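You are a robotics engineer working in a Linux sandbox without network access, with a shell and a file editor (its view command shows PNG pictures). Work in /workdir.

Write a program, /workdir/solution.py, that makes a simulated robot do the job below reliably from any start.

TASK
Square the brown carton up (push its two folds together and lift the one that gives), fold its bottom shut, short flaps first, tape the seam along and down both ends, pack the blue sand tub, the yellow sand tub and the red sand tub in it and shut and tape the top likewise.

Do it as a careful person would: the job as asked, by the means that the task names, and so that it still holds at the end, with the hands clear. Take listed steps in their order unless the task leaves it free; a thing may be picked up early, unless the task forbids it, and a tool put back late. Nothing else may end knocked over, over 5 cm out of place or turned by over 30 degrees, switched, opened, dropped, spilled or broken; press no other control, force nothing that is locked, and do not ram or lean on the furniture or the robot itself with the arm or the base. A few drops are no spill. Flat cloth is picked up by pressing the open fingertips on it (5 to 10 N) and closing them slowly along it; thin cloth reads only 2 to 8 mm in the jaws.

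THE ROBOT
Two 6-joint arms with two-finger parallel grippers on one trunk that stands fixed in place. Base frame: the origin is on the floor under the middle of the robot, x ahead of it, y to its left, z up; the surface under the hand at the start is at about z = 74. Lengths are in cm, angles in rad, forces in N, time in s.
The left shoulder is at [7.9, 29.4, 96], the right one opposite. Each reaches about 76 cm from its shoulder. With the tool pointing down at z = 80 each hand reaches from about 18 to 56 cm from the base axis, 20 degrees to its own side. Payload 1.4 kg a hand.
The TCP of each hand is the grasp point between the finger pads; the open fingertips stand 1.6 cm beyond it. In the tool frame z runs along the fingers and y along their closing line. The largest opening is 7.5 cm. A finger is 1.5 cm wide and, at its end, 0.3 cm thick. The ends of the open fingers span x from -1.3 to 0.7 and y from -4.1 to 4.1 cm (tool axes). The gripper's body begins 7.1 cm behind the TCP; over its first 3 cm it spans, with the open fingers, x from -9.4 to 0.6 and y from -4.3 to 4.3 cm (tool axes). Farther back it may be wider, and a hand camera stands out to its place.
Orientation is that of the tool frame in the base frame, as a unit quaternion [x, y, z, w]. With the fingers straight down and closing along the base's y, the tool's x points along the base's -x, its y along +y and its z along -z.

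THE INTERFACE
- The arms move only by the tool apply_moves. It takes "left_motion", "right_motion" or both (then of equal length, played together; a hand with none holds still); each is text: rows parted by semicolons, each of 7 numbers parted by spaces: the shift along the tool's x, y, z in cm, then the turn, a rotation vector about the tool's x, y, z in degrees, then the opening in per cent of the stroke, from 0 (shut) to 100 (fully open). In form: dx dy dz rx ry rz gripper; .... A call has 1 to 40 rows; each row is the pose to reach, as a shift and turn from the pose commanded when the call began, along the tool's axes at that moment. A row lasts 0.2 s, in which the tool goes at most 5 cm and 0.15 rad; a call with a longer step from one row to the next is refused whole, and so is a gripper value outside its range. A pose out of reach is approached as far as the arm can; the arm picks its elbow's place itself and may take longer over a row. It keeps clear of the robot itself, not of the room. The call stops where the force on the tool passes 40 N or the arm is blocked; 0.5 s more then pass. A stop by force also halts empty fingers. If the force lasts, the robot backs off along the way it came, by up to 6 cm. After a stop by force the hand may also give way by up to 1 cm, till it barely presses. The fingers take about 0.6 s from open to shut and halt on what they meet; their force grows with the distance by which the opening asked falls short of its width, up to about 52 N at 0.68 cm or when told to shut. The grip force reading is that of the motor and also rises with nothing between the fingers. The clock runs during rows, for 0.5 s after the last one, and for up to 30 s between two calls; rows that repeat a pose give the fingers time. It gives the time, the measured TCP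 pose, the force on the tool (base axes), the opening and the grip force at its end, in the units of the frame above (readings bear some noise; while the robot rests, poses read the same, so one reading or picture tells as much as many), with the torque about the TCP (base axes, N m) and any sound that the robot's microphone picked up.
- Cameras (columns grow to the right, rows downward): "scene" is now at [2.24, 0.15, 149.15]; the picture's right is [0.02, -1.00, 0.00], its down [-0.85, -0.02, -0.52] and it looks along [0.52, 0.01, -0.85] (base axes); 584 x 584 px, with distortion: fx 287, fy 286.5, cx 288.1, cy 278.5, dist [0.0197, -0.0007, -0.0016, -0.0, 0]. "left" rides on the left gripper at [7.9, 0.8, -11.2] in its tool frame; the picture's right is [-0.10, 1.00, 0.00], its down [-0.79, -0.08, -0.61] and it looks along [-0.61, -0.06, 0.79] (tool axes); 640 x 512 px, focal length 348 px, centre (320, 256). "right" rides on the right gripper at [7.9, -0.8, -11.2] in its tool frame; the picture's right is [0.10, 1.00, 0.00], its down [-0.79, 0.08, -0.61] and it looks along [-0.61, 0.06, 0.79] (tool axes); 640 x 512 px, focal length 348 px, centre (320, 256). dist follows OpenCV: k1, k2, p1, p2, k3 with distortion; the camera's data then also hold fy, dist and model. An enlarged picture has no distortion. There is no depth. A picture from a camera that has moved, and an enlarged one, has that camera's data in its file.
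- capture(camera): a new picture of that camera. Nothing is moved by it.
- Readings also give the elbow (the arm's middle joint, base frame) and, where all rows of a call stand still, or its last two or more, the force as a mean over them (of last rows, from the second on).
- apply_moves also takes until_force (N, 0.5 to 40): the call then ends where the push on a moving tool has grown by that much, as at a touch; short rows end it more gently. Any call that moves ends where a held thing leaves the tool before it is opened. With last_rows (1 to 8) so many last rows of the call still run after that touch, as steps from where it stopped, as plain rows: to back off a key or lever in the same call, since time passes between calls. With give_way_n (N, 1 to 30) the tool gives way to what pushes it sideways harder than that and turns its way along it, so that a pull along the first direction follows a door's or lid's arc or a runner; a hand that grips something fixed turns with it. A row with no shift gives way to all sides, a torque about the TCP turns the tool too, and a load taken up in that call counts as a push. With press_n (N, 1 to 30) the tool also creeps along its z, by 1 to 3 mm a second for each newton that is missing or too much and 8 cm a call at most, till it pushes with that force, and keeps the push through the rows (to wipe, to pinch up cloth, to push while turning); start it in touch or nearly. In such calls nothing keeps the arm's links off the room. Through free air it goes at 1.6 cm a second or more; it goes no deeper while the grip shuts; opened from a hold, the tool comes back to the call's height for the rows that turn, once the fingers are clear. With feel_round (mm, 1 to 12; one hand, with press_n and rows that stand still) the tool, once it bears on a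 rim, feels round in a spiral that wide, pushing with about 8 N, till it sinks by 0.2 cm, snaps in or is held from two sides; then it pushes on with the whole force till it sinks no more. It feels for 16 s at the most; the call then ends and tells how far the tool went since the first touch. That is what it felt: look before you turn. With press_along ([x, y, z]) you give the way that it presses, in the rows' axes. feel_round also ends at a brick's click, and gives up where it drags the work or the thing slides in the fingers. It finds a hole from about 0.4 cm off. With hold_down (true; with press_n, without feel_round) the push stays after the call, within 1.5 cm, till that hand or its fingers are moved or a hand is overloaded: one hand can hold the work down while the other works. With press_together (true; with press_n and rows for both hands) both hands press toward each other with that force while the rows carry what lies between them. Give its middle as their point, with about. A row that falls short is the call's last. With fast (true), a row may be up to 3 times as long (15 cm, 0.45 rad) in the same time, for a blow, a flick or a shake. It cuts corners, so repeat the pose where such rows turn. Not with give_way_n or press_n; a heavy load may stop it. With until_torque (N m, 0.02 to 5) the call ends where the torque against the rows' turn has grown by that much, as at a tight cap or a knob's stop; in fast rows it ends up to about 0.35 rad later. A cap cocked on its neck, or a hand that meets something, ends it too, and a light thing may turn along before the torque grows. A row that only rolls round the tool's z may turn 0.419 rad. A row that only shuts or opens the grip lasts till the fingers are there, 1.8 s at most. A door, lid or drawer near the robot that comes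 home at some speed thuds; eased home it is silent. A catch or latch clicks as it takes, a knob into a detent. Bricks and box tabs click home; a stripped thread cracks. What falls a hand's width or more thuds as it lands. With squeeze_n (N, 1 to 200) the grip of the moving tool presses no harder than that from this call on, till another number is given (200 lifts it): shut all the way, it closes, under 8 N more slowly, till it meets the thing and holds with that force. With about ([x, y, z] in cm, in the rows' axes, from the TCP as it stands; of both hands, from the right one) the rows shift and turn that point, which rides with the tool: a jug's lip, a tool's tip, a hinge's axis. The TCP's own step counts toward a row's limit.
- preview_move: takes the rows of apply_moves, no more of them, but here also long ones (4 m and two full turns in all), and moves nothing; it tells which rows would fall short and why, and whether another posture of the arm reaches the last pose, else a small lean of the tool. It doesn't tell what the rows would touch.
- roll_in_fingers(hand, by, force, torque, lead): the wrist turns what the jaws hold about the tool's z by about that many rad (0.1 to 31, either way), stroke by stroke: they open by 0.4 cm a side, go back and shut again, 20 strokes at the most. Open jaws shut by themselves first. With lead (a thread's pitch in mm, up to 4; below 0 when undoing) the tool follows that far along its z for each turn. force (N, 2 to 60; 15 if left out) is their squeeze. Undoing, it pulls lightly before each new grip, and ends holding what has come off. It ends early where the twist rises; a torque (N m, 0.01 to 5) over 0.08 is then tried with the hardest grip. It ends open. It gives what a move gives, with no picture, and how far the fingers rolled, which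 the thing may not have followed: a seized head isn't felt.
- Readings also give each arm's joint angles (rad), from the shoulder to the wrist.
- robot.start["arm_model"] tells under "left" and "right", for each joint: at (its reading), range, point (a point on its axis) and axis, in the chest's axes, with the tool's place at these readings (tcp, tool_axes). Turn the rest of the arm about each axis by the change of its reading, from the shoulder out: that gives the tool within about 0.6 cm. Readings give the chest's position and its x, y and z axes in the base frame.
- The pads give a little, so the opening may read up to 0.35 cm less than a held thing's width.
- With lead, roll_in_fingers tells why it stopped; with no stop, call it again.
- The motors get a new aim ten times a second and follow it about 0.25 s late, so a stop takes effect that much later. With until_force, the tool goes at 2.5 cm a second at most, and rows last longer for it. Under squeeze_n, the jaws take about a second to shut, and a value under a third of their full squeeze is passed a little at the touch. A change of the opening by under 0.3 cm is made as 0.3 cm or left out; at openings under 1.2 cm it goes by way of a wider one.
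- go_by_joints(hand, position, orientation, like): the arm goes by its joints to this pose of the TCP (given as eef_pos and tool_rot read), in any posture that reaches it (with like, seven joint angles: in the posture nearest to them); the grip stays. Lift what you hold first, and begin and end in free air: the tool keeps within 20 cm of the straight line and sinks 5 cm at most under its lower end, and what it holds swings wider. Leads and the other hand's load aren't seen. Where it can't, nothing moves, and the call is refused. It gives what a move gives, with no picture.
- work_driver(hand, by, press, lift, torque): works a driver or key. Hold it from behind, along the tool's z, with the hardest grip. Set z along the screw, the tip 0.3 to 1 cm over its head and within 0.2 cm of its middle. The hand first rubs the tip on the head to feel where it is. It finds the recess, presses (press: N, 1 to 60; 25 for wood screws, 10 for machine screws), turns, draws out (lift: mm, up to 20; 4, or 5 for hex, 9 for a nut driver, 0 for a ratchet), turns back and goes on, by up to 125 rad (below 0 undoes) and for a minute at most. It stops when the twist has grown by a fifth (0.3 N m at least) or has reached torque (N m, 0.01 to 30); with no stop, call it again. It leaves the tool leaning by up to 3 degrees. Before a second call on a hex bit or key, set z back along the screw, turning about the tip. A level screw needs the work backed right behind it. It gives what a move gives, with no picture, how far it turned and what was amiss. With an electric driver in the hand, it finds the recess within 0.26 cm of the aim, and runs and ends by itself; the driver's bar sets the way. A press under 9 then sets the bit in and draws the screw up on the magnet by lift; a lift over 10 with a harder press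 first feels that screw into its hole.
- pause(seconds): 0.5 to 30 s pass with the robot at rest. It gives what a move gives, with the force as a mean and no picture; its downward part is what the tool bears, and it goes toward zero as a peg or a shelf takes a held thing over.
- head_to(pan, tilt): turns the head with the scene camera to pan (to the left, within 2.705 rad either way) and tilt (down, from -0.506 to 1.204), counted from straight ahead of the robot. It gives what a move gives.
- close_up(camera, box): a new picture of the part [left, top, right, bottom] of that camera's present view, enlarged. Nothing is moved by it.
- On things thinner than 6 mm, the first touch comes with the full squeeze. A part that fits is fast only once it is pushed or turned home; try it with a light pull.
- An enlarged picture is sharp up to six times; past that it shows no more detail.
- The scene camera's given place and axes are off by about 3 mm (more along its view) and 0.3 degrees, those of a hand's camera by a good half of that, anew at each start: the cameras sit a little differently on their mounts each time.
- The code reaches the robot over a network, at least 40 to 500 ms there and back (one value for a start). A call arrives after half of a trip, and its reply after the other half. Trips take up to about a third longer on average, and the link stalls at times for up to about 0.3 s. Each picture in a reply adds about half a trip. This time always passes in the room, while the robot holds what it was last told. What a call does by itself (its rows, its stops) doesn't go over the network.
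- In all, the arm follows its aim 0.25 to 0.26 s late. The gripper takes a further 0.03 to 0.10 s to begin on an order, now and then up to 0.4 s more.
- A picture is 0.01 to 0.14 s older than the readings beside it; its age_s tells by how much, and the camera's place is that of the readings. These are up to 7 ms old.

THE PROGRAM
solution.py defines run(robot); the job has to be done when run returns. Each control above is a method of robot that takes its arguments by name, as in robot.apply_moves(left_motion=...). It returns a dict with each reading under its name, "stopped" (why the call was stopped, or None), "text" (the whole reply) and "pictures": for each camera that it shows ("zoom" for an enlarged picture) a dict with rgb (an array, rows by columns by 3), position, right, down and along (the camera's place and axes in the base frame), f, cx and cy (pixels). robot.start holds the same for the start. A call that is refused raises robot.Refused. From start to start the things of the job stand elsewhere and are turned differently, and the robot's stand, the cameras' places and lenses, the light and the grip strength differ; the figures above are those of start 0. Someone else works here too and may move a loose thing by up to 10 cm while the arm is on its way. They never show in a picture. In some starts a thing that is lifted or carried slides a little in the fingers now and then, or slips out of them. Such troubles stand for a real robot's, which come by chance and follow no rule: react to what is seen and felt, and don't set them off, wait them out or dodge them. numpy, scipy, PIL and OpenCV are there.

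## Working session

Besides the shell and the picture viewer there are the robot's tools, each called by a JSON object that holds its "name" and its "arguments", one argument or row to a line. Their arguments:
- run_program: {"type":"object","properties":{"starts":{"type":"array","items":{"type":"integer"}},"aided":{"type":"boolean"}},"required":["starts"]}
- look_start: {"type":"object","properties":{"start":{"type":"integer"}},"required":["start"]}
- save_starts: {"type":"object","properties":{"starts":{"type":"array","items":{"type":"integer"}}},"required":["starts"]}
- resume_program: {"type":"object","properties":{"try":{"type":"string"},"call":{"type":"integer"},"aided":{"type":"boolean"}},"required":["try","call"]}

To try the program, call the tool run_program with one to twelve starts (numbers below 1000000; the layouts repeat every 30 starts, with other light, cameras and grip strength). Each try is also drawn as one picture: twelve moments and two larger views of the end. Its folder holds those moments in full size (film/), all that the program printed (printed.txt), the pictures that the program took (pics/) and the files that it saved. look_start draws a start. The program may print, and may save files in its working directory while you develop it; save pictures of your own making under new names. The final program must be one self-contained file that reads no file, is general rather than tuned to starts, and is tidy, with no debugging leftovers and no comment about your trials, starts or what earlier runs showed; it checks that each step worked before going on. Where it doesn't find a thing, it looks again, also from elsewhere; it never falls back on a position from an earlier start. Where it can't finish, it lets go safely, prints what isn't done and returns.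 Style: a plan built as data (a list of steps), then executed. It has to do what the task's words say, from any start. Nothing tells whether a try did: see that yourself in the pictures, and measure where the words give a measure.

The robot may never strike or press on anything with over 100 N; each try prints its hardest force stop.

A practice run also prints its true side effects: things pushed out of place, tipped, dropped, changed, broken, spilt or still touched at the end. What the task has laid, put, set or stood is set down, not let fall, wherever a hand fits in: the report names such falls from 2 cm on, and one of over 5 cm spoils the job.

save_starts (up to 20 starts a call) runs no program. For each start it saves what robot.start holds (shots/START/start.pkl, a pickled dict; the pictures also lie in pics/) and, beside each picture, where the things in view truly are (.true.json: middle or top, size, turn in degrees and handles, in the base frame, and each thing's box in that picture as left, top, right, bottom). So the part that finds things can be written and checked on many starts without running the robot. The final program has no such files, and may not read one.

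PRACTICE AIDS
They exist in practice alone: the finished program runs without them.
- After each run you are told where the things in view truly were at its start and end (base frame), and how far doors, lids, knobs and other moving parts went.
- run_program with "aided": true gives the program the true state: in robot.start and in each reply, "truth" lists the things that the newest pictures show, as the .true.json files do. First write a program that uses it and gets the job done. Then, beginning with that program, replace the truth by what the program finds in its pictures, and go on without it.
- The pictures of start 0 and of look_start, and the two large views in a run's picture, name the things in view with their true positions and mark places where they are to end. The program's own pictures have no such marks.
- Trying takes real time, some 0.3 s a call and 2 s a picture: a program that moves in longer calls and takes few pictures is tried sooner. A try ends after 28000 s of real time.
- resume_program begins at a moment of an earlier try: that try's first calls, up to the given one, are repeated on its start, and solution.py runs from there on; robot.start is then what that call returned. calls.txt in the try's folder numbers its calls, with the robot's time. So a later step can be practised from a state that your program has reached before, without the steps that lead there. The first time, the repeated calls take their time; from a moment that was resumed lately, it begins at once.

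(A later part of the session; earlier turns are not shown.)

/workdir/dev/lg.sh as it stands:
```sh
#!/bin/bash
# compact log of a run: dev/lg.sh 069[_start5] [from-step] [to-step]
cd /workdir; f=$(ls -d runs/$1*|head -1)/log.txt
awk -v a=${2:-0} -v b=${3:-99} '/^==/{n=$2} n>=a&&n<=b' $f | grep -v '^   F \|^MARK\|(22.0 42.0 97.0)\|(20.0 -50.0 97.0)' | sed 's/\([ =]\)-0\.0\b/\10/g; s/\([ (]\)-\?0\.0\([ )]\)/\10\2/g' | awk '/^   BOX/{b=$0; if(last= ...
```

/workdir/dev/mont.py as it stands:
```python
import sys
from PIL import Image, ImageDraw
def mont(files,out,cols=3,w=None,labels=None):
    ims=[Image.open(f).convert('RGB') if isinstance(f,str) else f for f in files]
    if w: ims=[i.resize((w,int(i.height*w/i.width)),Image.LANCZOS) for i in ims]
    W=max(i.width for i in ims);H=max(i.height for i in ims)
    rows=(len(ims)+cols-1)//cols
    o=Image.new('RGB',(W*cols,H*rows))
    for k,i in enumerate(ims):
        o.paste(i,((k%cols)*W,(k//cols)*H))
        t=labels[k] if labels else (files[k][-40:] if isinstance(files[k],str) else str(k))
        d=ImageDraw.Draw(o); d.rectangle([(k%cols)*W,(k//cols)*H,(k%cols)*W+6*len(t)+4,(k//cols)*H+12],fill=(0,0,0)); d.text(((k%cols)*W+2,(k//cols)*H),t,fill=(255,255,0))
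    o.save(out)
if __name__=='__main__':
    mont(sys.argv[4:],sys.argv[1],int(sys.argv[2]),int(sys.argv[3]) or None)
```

```bash
cd /workdir && W=210 dev/lg.sh 088_start17 12 12 | grep -v 'RENEW\|CONFIRM' | cut -c1-170 | tail -n +92 | head -60; ls runs/088_start20/pics | grep png | tail -32 | tr '\n' ' '; ls runs/088_start4/pics | grep right.png | tr '\n' ' '
```

```text
   BOX bottom up (51.2 -21.8 133.9 87.9 90.0 90.0 90.0 90.0) misfit 0.05 err (-0.1 0.1 0) yaw 0 skew 89
   ANG Bbf=90 Btf=2 Bw=91 fbf=90 ftf=1 lbf=90 ltf=0 lw=89 rbf=90 rtf=0 rw=89 [45.7, -27.1, 86.6] -46.0 90
   COVER [-2. 71. 72. 76.]
   COVER [21. 25. 27. 32.]
FAILED 12 tape the bottom
== 12 tape the bottom
   GUN 54.3 -46.4 yaw 50.9 misfit 0.24
   SEEN red tape gun (52.7 -50.0) err (0 -0.2) 0.9
t877 r (48.6 -57.6 83.4) e(-0.1 -0.1 0) w6.0 
   HAND gun [10 11 11 10 10 10 10  9  8] (-0.3 -0.4 -0.4 -0.3 -0.3 -0.3 -0.3 -0.4 -0.4)
t880 r (50.0 -56.4 76.6) e(0 -0.1 0.2) w6.0 
t882 r (50.0 -56.4 76.6) e(-0.1 0 0.2) w2.2 
t883 r (50.0 -56.4 80.6) e(0.1 0.3 -0.2) w2.2 
t890 l (46.0 -16.4 99.7) e(0.1 0.2 0.2) w7.5 
   TILT 47
t893 l (46.0 -16.4 95.9) e(-0.1 0 0.4) w7.5 
t896 l (46.4 -16.9 92.1) e(0.5 -0.6 0.6) F(2.9 -3.0 -12.0)lag 8.2*0.65 w3.0 
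   ANG Bbf=90 Btf=1 Bw=91 fbf=90 ftf=0 lbf=90 ltf=0 lw=89 rbf=90 rtf=0 rw=89 [46.2, -27.7, 86.6] -46.0 90
   BOX bottom up (51.7 -22.4 133.7 89.6 90.0 90.0 90.0 90.0) misfit 0.04 err (-0.2 0.1 0) yaw 0 skew 89
   ANG Bbf=90 Btf=1 Bw=91 fbf=90 ftf=0 lbf=90 ltf=0 lw=89 rbf=90 rtf=0 rw=89 [46.2, -27.7, 86.6] -46.0 90
t906 r (63.4 -34.5 90.0) e(0.1 0.1 0.5) w2.2 
   ROLLER (-1.6 -0.3 0) misfit 0.12
   GUN true-model s 0.3 n -0.1 z 0.1 62.0 92
t910 (-3.0 -5.0) -> s -3.04 z -5.00 n 0.16  
t912 (-1.8 -5.0 0 2.5) -> s -1.43 z -5.09 n 0.25  
t913 (-1.4 -5.0 0 3.8) -> s -1.05 z -4.89 n 0.06  
t914 (-1.1 -2.0 0 3.8) -> s -0.30 z -1.85 n -0.05  
TROUBLE the tape does not stick to the end wall [('tape', 2077), ('start_strip', 2017)]
   BENT 0
   ANG Bbf=90 Btf=1 Bw=91 fbf=90 ftf=0 lbf=90 ltf=0 lw=89 rbf=90 rtf=0 rw=89 [45.7, -27.0, 87.3] -46.0 90
t918 l (46.2 -16.7 97.1) e(0 0 -0.4) w3.0 
t920 l (45.4 -15.9 99.3) e(0.1 0 -0.4) w3.0 
t922 r (57.4 -28.8 90.3) e(0.2 0.3 0.6) w2.2 
t924 r (57.4 -28.8 92.8) e(0.2 0.2 0.5) w2.2 
t925 r (57.4 -28.8 95.3) e(0.2 0.2 0.5) w2.2 
t927 r (57.4 -28.8 97.8) e(0.4 0.2 0.5) w2.2 
t928 r (57.4 -28.8 100.3) e(0.2 0.1 0.4) w2.2 
t942 r (49.5 -56.5 81.6) e(0.1 -0.1 0.3) w2.2 
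t944 r (49.5 -56.5 77.1) e(0.1 -0.2 0.6) w2.2 
t948 r (49.8 -56.6 76.6) e(0 0.0 0.3) w6.0 
t950 r (48.3 -58.0 83.3) e(0 0.4 -0.4) w6.0 
   BOX bottom up (47.3 -17.6 136.2 87.7 50.0 50.0 90.0 90.0) misfit 0.05 err (-0.1 0.1 0) yaw 0.1 skew 89
   ANG Bbf=90 Btf=1 Bw=91 fbf=90 ftf=0 lbf=90 ltf=-0 lw=89 rbf=90 rtf=0 rw=89 [42.0, -23.1, 86.6] -44.0 90
   COVER [-2. 69. 71. 74.]
   COVER [32. 40. 42. 46.]
FAILED 12 tape the bottom
449_zoom.png 450_zoom.png 451_scene.png 452_zoom.png 453_scene.png 454_scene.png 457_right.png 462_zoom.png 468_scene.png 469_zoom.png 470_zoom.png 471_scene.png 472_scene.png 473_zoom.png 474_scene.png 475_scene.png 477_left.png 478_zoom.png 480_scene.png 481_zoom.png 482_zoom.png 483_scene.png 484_scene.png 485_zoom.png 486_scene.png 487_scene.png 489_left.png 490_zoom.png 492_scene.png 493_zoom.png 494_zoom.png 495_scene.png 000_right.png 257_right.png 267_right.png 277_right.png 
```

```bash
cd /workdir && ./py dev/mont.py tmp/m.png 3 520 runs/088_start4/pics/257_right.png runs/088_start20/pics/470_zoom.png runs/088_start20/pics/471_scene.png $(ls runs/088_start17/pics/*_zoom.png | tail -9 | sed -n '1p;4p;9p')
```

```text
(no output)
```

View /workdir/tmp/m.png

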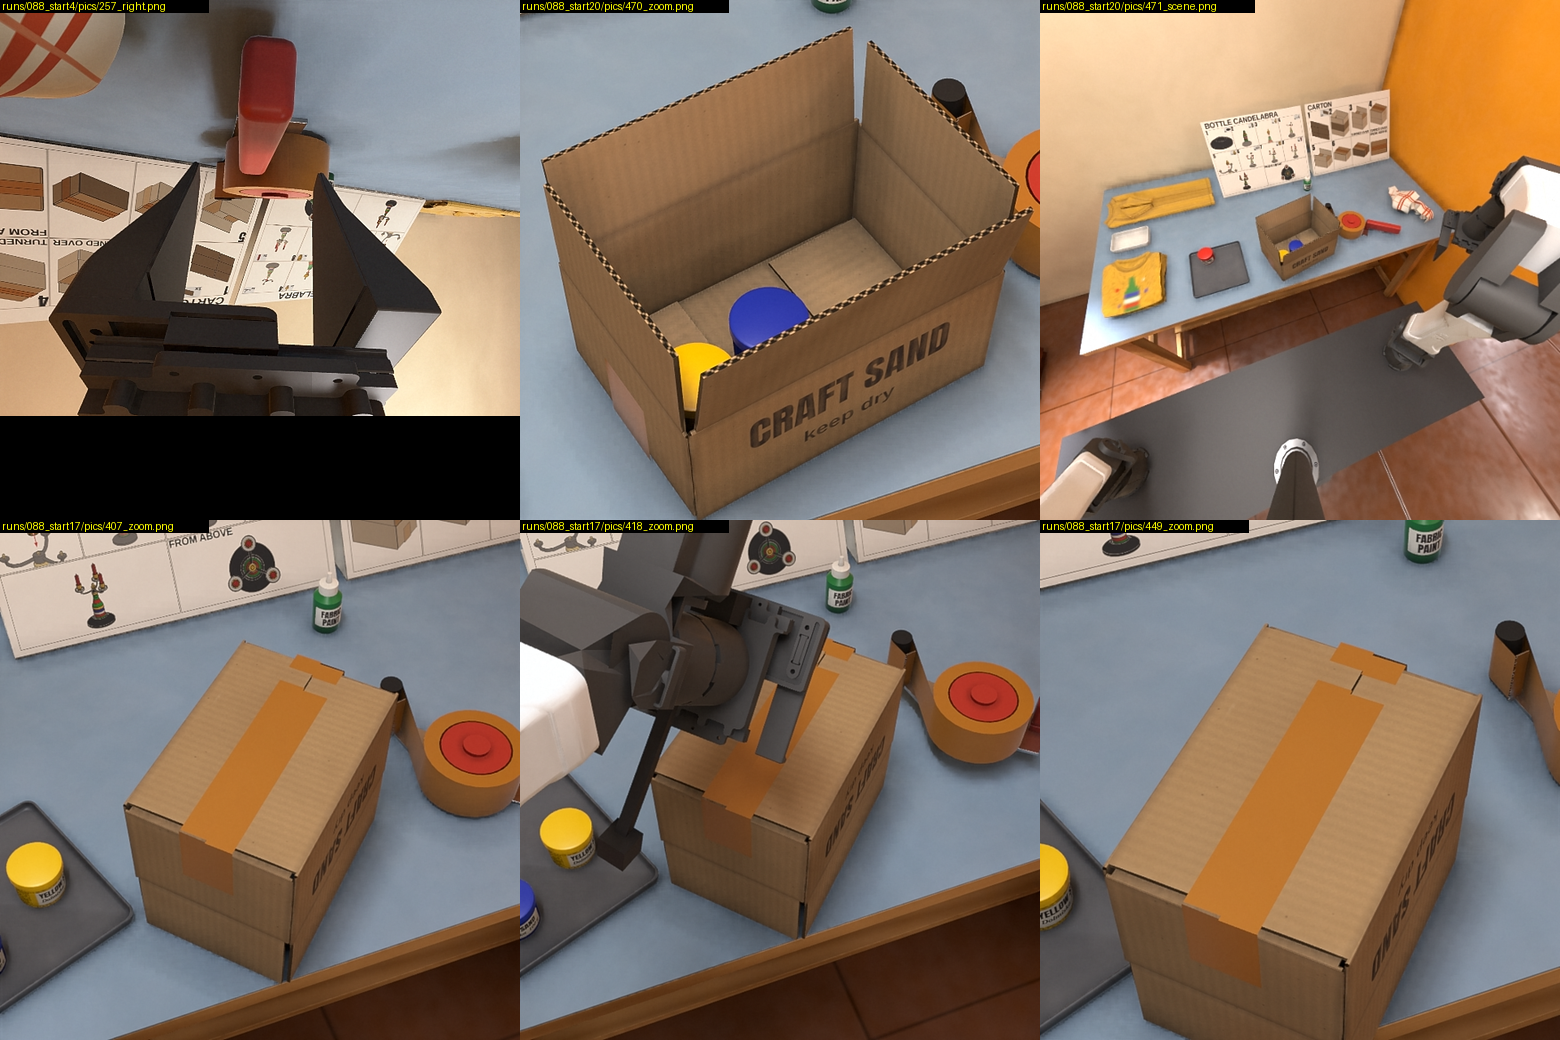

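```bash
cd /workdir && for f in runs/08[018]_start*/log.txt; do grep -B2 -A1 -E '^t[0-9]+ \([-0-9.]+ [-0-9.]+ 0.0 0.0 6.0\)' $f | grep -v '^--' | sed -E 's/^t[0-9]+ //; s/ 0.0 3.8\)/)/; s/ 0.0 0.0 6.0\)/)/; s/ 0.0 0.5 6.0\)/)/; s/-> s //; s/ z / /; s/ n / /' | paste - - - - | sed "s|^|${f:5:11} |" | tr -s ' \t' ' '; done; grep -c snap runs/08[018]_start*/log.txt | tr '\n' ' '
```

```text
080_start27 (-1.4 -0.7) -1.02 -0.31 0.23 (-1.4 -0.3) 1.82 0.52 0.24 rip (1.8 0.5) 3.45 0.39 -0.22 rip (7.1 0.4) 6.73 0.38 0.13 rip
080_start27 (-1.4 -1.1) -1.34 -1.36 0.11 (-1.4 -0.7) -0.39 -0.16 0.26 rip (0.6 0.1) 1.64 -0.03 -0.19 (7.1 -0.0) 6.75 0.00 0.09 rip
080_start5/ (-1.3 -0.3) -1.07 -0.27 -0.13 (-1.3 0.1) -0.39 0.64 0.32 (0.7 0.9) -1.36 -1.62 -1.84 rip (7.2 -1.6) 3.18 -4.76 -2.33 rip
080_start5/ (-1.1 -0.3) -0.56 0.25 0.00 (-1.1 0.1) 0.68 0.95 0.18 rip (0.9 0.9) 2.42 0.75 -0.40 (7.4 0.8) 6.94 0.77 -0.09 rip
080_start5/ (-1.4 -0.3) -1.21 -0.24 0.19 (-1.4 0.1) 2.97 0.68 -0.11 rip (3.0 0.9) 3.91 0.50 -0.47 rip (7.1 0.5) 6.81 0.50 -0.02 rip
080_start8/ (-0.5 -0.7) -0.42 -0.68 -0.04 (-0.5 -0.3) 1.39 0.79 0.31 rip (1.5 0.5) 3.59 0.55 -0.21 rip (8.0 0.6) 7.49 0.58 0.13 rip
080_start8/ (-1.4 -0.3) -1.10 -0.32 0.14 rip (-1.4 0.1) 3.71 0.54 -0.04 (3.7 0.9) 4.64 0.42 -0.35 rip (7.1 0.4) 6.86 0.36 -0.08 rip
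081_start14 (-1.3 -0.7) -0.63 -0.14 -0.07 (-1.3 -0.3) 1.95 0.68 0.14 rip (2.0 0.5) 4.01 0.44 -0.28 (7.2 0.4) 6.66 0.53 0.15 rip
081_start14 (-1.3 -0.7) -1.23 -0.80 0.19 (-1.3 -0.3) -0.05 0.36 0.27 rip (1.7 0.5) 3.88 0.27 -0.37 (7.2 0.3) 6.75 0.27 0.02 rip
081_start22 (-1.3 -0.3) -0.74 0.41 0.07 rip (-1.3 0.1) 2.54 0.98 -0.05 (2.5 0.9) 4.16 0.83 -0.16 rip (7.2 0.8) 6.81 0.85 0.13 rip
081_start22 (-1.5 -0.3) -1.33 -0.53 0.12 (-1.5 0.1) 1.62 0.60 0.06 rip (1.6 0.9) 3.47 0.39 -0.39 (7.0 0.4) 6.59 0.43 -0.02 rip
088_start0/ (-1.2 -0.3) -0.45 0.36 0.04 (-1.2 0.1) 5.08 0.75 -0.56 rip (5.1 0.9) 5.59 0.62 -0.23 rip (7.3 0.6) 6.75 0.60 0.04 rip
088_start0/ (-1.4 -0.3) -0.46 0.28 0.29 (-1.4 0.1) 4.03 0.55 -0.14 rip (4.0 0.9) 4.83 0.44 -0.31 rip (7.1 0.4) 6.84 0.41 -0.14 rip
088_start10 (-1.3 -0.3) -0.21 0.35 0.17 (-1.3 0.1) 5.16 0.46 -0.29 (5.2 0.9) 5.46 0.42 -0.30 snap, rip (7.2 0.4) 6.92 0.37 -0.14 rip
088_start10 (-1.3 -0.7) -0.78 -0.26 0.02 rip (-1.3 -0.3) 2.36 0.48 -0.10 (2.4 0.5) 4.20 0.26 -0.30 rip (7.2 0.3) 6.87 0.32 0.09 rip
088_start10 (-1.4 -0.7) -1.06 -0.66 0.05 rip (-1.4 -0.3) 3.48 0.21 -0.04 (3.5 0.5) 4.72 0.07 -0.30 rip (7.1 0.1) 6.94 0.12 0.11 rip
088_start12 (-1.2 -0.7) -0.77 -0.25 -0.02 rip (-1.2 -0.3) 2.80 0.53 -0.19 rip (2.8 0.5) 4.38 0.38 -0.29 (7.3 0.4) 6.83 0.42 0.08 rip
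088_start12 (-1.2 -0.7) -0.63 -0.39 0.18 rip (-1.2 -0.3) 1.68 0.34 0.18 (1.8 0.5) 3.53 0.18 -0.38 rip (7.3 0.2) 6.99 0.16 -0.04 rip
088_start12 (-1.2 -0.3) -0.32 0.04 0.31 (-1.2 0.1) 4.56 0.38 -0.47 rip (4.6 0.9) 5.19 0.22 -0.63 rip (7.3 0.2) 7.10 0.26 0.00 rip
088_start17 (-1.2 0.1) -0.41 0.27 -0.29 (-1.2 0.5) 4.87 0.83 -0.61 rip (4.9 1.3) 5.60 0.62 -0.45 snap, rip (7.3 0.6) 7.03 0.58 0.05 
088_start20 (-1.3 -0.3) -0.45 0.16 -0.01 (-1.3 0.1) 1.14 1.09 0.30 snap, rip (1.7 0.9) 3.54 0.83 -0.19 rip (7.2 0.8) 6.93 0.85 0.03 rip
088_start25 (-1.3 -0.3) -0.69 0.14 0.10 (-1.3 0.1) 1.96 0.74 -0.15 rip (2.0 0.9) 3.67 0.55 -0.46 rip (7.2 0.6) 6.63 0.58 0.11 rip
088_start25 (-1.5 -0.7) -1.39 -1.06 0.18 (-1.5 -0.3) -0.11 0.27 0.32 (1.5 0.5) 3.23 0.13 -0.45 rip, rip (7.0 0.1) 6.58 0.14 0.11 rip
088_start9/ (-1.4 -0.7) -0.98 -0.25 0.15 (-1.4 -0.3) 0.45 0.72 0.29 rip (1.6 0.5) 3.54 0.53 -0.25 rip (7.1 0.5) 6.58 0.58 0.20 rip
088_start9/ (-1.4 -0.3) -1.31 -0.62 0.17 (-1.4 0.1) 3.15 0.61 -0.06 rip (3.1 0.9) 4.57 0.43 -0.42 rip (7.1 0.4) 6.86 0.49 0.06 rip
```

```bash
cd /workdir && for f in runs/08[018]_start*/log.txt; do if grep -q snap $f; then echo "# ${f:5:11}"; awk '/^== (12|25) /{print; next} /^FAILED|^TROUBLE/{print substr($0,1,110)} /COVER/{printf "%s", $0; if(++c%2==0) print ""} /snap/{if($0 !~ /-(46|41|38|35).0 -3.8/){print "     " p}; print} {p=$0}' $f | cut -c1-120; fi; done
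```

```text
# 080_start27
== 12 tape the bottom
t575 (22.9 -5.4 -41.0 -3.8) -> s 22.47 z -4.85 n 0.25 snap, rip
     t586 (25.9 2.5 -46.0) -> s 25.92 z 2.60 n 0.28 
t595 r (54.2 -49.1 97.5) e(0.1 0.1 0.5) w2.2  heard: snap
   COVER [71. 72. 74. 98.]   COVER [30. 32. 36. 42.]
TROUBLE the blue tub has been moved [('pack', 1781), ('fetch_tub', 1766), ('take_tub', 1700)]
FAILED 17 pack the blue tub
== 25 tape the top
t1243 (22.8 -5.7 -38.0 -3.8) -> s 23.00 z -4.96 n 0.50 snap
   COVER [70. 71. 74. 79.]   COVER [ 7.  9. 10. 18.]
# 080_start5/
TROUBLE a move was stopped: out of reach [('stand', 1385), ('travel', 479), ('move', 347), ('play', 424)]
FAILED 5 stand the carton bottom up
== 12 tape the bottom
        ANG Bbf=90 Btf=1 Bw=92 fbf=90 ftf=1 lbf=90 ltf=0 lw=88 rbf=91 rtf=0 rw=88 [35.6, -9.7, 86.6] -56.0 90
t629 (11.6 -5.1 -18.3 0.3 6.0) -> s 6.96 z -6.92 n -4.05 snap
   COVER [-6. -4. -3. 68.]   COVER [-2.  1.  4. 31.]
FAILED 12 tape the bottom
== 12 tape the bottom
t799 (23.0 -5.2 -41.0 -3.8) -> s 22.49 z -4.80 n 0.14 snap
   COVER [66. 69. 70. 80.]   COVER [16. 20. 24. 41.]
== 25 tape the top
t1409 (22.6 -5.4 -41.0 -3.8) -> s 22.70 z -5.11 n 0.20 snap
   COVER [65. 68. 70. 78.]   COVER [ 7.  9. 10. 14.]
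# 080_start8/
== 12 tape the bottom
t678 (23.6 -5.3 -41.0 -3.8) -> s 23.17 z -4.98 n 0.05 snap, rip
     t691 (26.6 2.6 -46.0) -> s 26.67 z 2.69 n 0.36 
t700 r (51.6 -55.8 94.6) e(0.1 0.4 0.3) w2.2  heard: snap
   COVER [72. 74. 74. 78.]   COVER [43. 47. 50. 60.]
== 25 tape the top
t1321 (22.7 -5.6 -41.0 -3.8) -> s 22.69 z -5.08 n 0.39 snap
   COVER [70. 74. 74. 78.]   COVER [22. 26. 29. 40.]
# 081_start14
== 12 tape the bottom
t616 (23.2 -5.3 -41.0 -3.8) -> s 23.25 z -4.75 n 0.62 snap
   COVER [71. 73. 74. 77.]   COVER [22. 25. 26. 37.]
TROUBLE a move was stopped: stopped in row 1 (right hand): the held thing left the tool; the commanded pose is
FAILED 18 pack the yellow tub
== 25 tape the top
t1207 (23.0 -5.5 -41.0 -3.8) -> s 22.95 z -5.09 n 0.35 snap
   COVER [68. 73. 74. 82.]   COVER [11. 14. 16. 20.]
# 081_start22
== 12 tape the bottom
t607 (23.2 -5.2 -41.0 -3.8) -> s 23.22 z -4.53 n 0.63 snap
   COVER [66. 72. 74. 78.]   COVER [34. 38. 40. 61.]
TROUBLE the red tub has been moved [('pack', 1786), ('fetch_tub', 1771), ('take_tub', 1705)]
FAILED 19 pack the red tub
== 25 tape the top
t1211 (22.8 -5.5 -41.0 -3.8) -> s 22.88 z -4.77 n 0.75 snap
   COVER [71. 73. 74. 78.]   COVER [24. 27. 31. 41.]
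# 088_start0/
== 12 tape the bottom
t637 (23.0 -5.3 -41.0 -3.8) -> s 23.00 z -5.08 n 0.44  snap
   COVER [69. 71. 71. 77.]   COVER [33. 37. 45. 57.]
TROUBLE a move was stopped: stopped in row 4 (right hand): the held thing left the tool; the commanded pose is
FAILED 17 pack the blue tub
== 25 tape the top
t1278 (22.8 -5.5 -41.0 -3.8) -> s 22.90 z -5.05 n 0.39  snap
   COVER [69. 70. 71. 78.]   COVER [26. 28. 32. 38.]
# 088_start10
== 12 tape the bottom
     t599 (-1.3 0.1 0.0 3.8) -> s 5.16 z 0.46 n -0.29  
t601 (5.2 0.9 0.0 0.0 6.0) -> s 5.46 z 0.42 n -0.30  snap, rip
t627 (23.0 -5.4 -41.0 -3.8) -> s 22.43 z -4.94 n 0.22  snap
   COVER [ -2.  70.  72. 105.]   COVER [40. 43. 46. 64.]
FAILED 12 tape the bottom
== 12 tape the bottom
t771 (23.0 -5.4 -41.0 -3.8) -> s 22.98 z -4.78 n 0.53  snap
   COVER [68. 71. 73. 79.]   COVER [26. 30. 32. 48.]
== 25 tape the top
t1359 (22.8 -5.6 -41.0 -3.8) -> s 22.91 z -5.07 n 0.48  snap
   COVER [67. 71. 73. 79.]   COVER [22. 24. 27. 34.]
# 088_start12
== 12 tape the bottom
t687 (22.8 -5.3 -41.0 -3.8) -> s 22.39 z -4.91 n 0.02  snap
   COVER [67. 71. 73. 82.]   COVER [13. 15. 16. 23.]
TROUBLE a move was stopped: stopped in row 4 (left hand): the held thing left the tool; the commanded pose is 
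FAILED 19 pack the red tub
== 25 tape the top
t1362 (22.7 -5.5 -41.0 -3.8) -> s 22.80 z -5.13 n 0.30  snap
   COVER [66. 70. 71. 83.]   COVER [ 4.  6.  7. 11.]
FAILED 25 tape the top
== 25 tape the top
t1486 (22.8 -5.4 -41.0 -3.8) -> s 22.79 z -4.97 n 0.33  snap
   COVER [69. 70. 72. 83.]   COVER [ 7.  9. 10. 15.]
# 088_start17
== 12 tape the bottom
TROUBLE a move was stopped: stopped in row 11 (left hand): the arm was blocked (hand on something outside); th
   COVER [-80.  -8.  -6.  -1.]   COVER [-1.  0.  0.  1.]
FAILED 12 tape the bottom
== 12 tape the bottom
     t781 (-1.2 0.5 0.0 3.8) -> s 4.87 z 0.83 n -0.61  rip
t783 (4.9 1.3 0.0 0.0 6.0) -> s 5.60 z 0.62 n -0.45  snap, rip
t820 (23.0 -5.3 -38.0 -3.8) -> s 22.73 z -4.91 n 0.39  snap
   COVER [-2. 71. 72. 76.]   COVER [21. 25. 27. 32.]
FAILED 12 tape the bottom
== 12 tape the bottom
TROUBLE the tape does not stick to the end wall [('tape', 2077), ('start_strip', 2017)]
   COVER [-2. 69. 71. 74.]   COVER [32. 40. 42. 46.]
FAILED 12 tape the bottom
# 088_start20
== 12 tape the bottom
     t592 (-1.3 -0.3 0.0 3.8) -> s -0.45 z 0.16 n -0.01  
t593 (-1.3 0.1 0.0 3.8) -> s 1.14 z 1.09 n 0.30  snap, rip
t623 (23.5 -5.2 -41.0 -3.8) -> s 23.24 z -4.95 n 0.29  snap
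   COVER [69. 70. 71. 75.]   COVER [24. 24. 25. 32.]
FAILED 18 pack the yellow tub
TROUBLE the yellow tub has been moved [('pack', 1802), ('fetch_tub', 1790), ('take_tub', 1721)]
FAILED 18 pack the yellow tub
TROUBLE the yellow tub has been moved [('pack', 1802), ('fetch_tub', 1790), ('take_tub', 1721)]
FAILED 18 pack the yellow tub
# 088_start25
== 12 tape the bottom
t626 (22.9 -5.4 -41.0 -3.8) -> s 23.01 z -5.11 n 0.41  snap
   COVER [68. 70. 71. 77.]   COVER [44. 49. 54. 65.]
== 25 tape the top
t1220 (22.5 -5.7 -41.0 -3.8) -> s 22.67 z -5.28 n 0.47  snap
   COVER [68. 70. 71. 78.]   COVER [15. 16. 16. 26.]
# 088_start9/
== 12 tape the bottom
t719 (23.0 -5.2 -41.0 -3.8) -> s 22.57 z -4.92 n 0.24  snap, rip
     t732 (26.0 2.7 -46.0) -> s 25.95 z 2.83 n 0.54  
t741 r (49.2 -58.0 99.6) e(0.3 0.2 0.3) w2.2  heard: snap
   COVER [69. 70. 71. 74.]   COVER [17. 20. 22. 29.]
== 25 tape the top
t1411 (23.1 -5.3 -41.0 -3.8) -> s 23.20 z -4.77 n 0.62  snap
   COVER [69. 70. 71. 76.]   COVER [12. 12. 13. 18.]
```

```bash
cd /workdir && cut -c1-150 runs/032*/log.txt | grep -v ANG | tail -32; echo; cut -c1-150 runs/035*/log.txt | grep -v ANG | tail -32; grep -n -B8 -A3 '1.14 z 1.09' runs/088_start20/log.txt | cut -c1-100
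```

```text
CARTON [ 44.7 -22.9  86.6] [-0.02 -1.   -0.  ] [-0. -0. -1.] 88.5
t288 l goal [ 44.5 -17.1 100.5] err [ 0.1 -0.4  0.8] [-1. -1.  0.] F [-4.  4.  0.] w 5.57
t292 l goal [ 44.5 -17.1  93.1] err [-0.1 -0.3 -0. ] [-0.  1. -0.] ff [  0.   0. -13.] F [-3.  4. 11.] w 2.97
CARTON [ 45.3 -23.1  86.6] [-0.03 -1.   -0.  ] [-0. -0. -1.] 88.4
t293 r goal [ 44.8 -37.5  86.9] err [0.2 0.1 0.2] [ 0. -0.  0.] F [ 1. -2. -1.] w 2.18
MARK pre 293.4
t296 r goal [ 44.9 -35.7  86.9] err [ 0.5 -0.1  0.3] [ 0. -1.  1.] ff [0.1 3.5 0. ] F [-0. -5. -5.] w 2.18
   !! None ['heard: rip']
t299 r goal [ 44.9 -35.3  93.5] err [-0.1  2.  -0.1] [3. 0. 2.] ff [0.1 2.  0. ] F [ 3. -3. -1.] w 2.18
   !! None ['heard: rip']
t303 r goal [ 45.  -33.   93.1] err [-0.2  1.1  0.1] [ 2. -0.  1.] ff [ 0.  1. -6.] F [ 1. -1.  4.] w 2.18
   !! None ['heard: snap, rip']
MARK edge 302.6
t306 r goal [ 45.2 -26.5  93.1] err [0.1 0.4 0.1] [ 1. -0.  1.] ff [ 0.  1. -7.] F [-3. -4. -0.] w 2.18
   !! None ['heard: rip, rip']
t310 l goal [ 40.1   1.  100.1] err [-0.1 -0.3 -0.1] [0. 0. 0.] F [ 2. -2.  2.] w 2.97
MARK mid 310.1

CARTON [ 45.3 -23.1  86.6] [-0.03 -1.   -0.  ] [-0. -0. -1.] 88.4
t325 l goal [ 35.  22. 100.] err [-0.  -0.2 -0.3] [0. 0. 0.] F [0. 0. 3.] w 2.97
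t326 aim 7.0 1.3 F 0.0 1.0 th 0 -> s 7.12 z 1.51 n 0.0  
t328 aim 7.0 2.5 F 0.0 0.0 th 0 -> s 7.27 z 2.96 n 0.4  
t329 aim 7.0 3.5 F 0.0 0.0 th 0 -> s 7.14 z 3.85 n 0.4  
t331 aim 10.0 3.5 F 0.0 0.0 th 0 -> s 10.18 z 3.78 n 0.3  
t333 aim 7.0 3.0 F 0.0 0.0 th 0 -> s 7.28 z 3.29 n 0.4  
t334 aim 7.0 1.3 F 0.0 0.0 th 0 -> s 7.27 z 1.55 n 0.3  
t336 aim 7.0 1.3 F 0.0 3.0 th 0 -> s 7.24 z 1.42 n -0.0  
t337 aim 7.0 1.3 F 0.0 6.0 th 0 -> s 7.18 z 1.30 n -0.1  rip 
t338 aim 10.0 1.3 F 1.0 6.0 th 0 -> s 10.92 z 1.31 n -0.3  rip 
t340 aim 10.0 1.3 F 0.0 0.0 th 0 -> s 10.40 z 1.63 n 0.1  
t341 aim 10.0 1.3 F 0.0 2.0 th 0 -> s 10.38 z 1.47 n 0.1  
t343 aim 13.0 1.3 F 1.0 2.0 th 0 -> s 14.02 z 1.50 n 0.1  
t345 aim 13.0 1.3 F 0.0 6.0 th 0 -> s 13.96 z 1.32 n -0.1  rip 
t347 aim 13.0 1.3 F 0.0 5.0 th 10 -> s 13.25 z 1.27 n -0.2  
t348 aim 13.0 1.3 F 0.0 5.0 th 20 -> s 12.95 z 1.16 n -0.3  
t350 aim 13.0 1.3 F 0.0 5.0 th 30 -> s 12.85 z 0.98 n -0.3  
t352 aim 13.0 1.3 F 0.0 5.0 th 36 -> s 12.79 z 0.87 n -0.2  
t354 aim 13.0 2.5 F 0.0 0.0 th 30 -> s 13.26 z 2.58 n 0.1  
t355 aim 13.0 3.5 F 0.0 0.0 th 30 -> s 13.29 z 3.49 n 0.0  
t357 aim 13.0 4.5 F 0.0 0.0 th 30 -> s 13.27 z 4.66 n 0.1  
t358 aim 13.0 5.5 F 0.0 0.0 th 30 -> s 13.16 z 5.70 n 0.2  
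t359 aim 13.0 6.5 F 0.0 0.0 th 30 -> s 13.30 z 6.75 n 0.0  
t361 aim 13.0 8.0 F 0.0 0.0 th 30 -> s 13.34 z 8.29 n 0.0  
t362 aim 13.0 10.0 F 0.0 0.0 th 30 -> s 13.22 z 10.39 n 0.1  snap 
t365 aim 3.0 10.0 F 0.0 0.0 th 20 -> s 3.26 z 10.15 n 0.1  
274-t585 (-3.0 -5.0) -> s -3.00 z -4.95 n 0.05  
275-t586 (-1.8 -5.0 0.0 2.5) -> s -1.47 z -5.00 n -0.05  
276-t587 (-1.5 -5.0 0.0 3.8) -> s -1.28 z -5.08 n -0.18  rip
277-t589 (-1.3 -2.0 0.0 3.8) -> s -0.99 z -1.75 n -0.11  
278-t589 (-1.3 -1.5 0.0 3.8) -> s -0.85 z -1.28 n -0.13  
279-t590 (-1.3 -1.1 0.0 3.8) -> s -0.82 z -0.92 n -0.12  
280-t591 (-1.3 -0.7 0.0 3.8) -> s -0.75 z -0.64 n -0.12  
281-t592 (-1.3 -0.3 0.0 3.8) -> s -0.45 z 0.16 n -0.01  
282:t593 (-1.3 0.1 0.0 3.8) -> s 1.14 z 1.09 n 0.30  snap, rip
283-t595 (1.7 0.9 0.0 0.0 6.0) -> s 3.54 z 0.83 n -0.19  rip
284-t596 (7.2 0.8 0.0 0.5 6.0) -> s 6.93 z 0.85 n 0.03  rip
285-t599 l (46.0 -13.9 95.1) e(0.1 -0.2 -0.1) w0.0 
```

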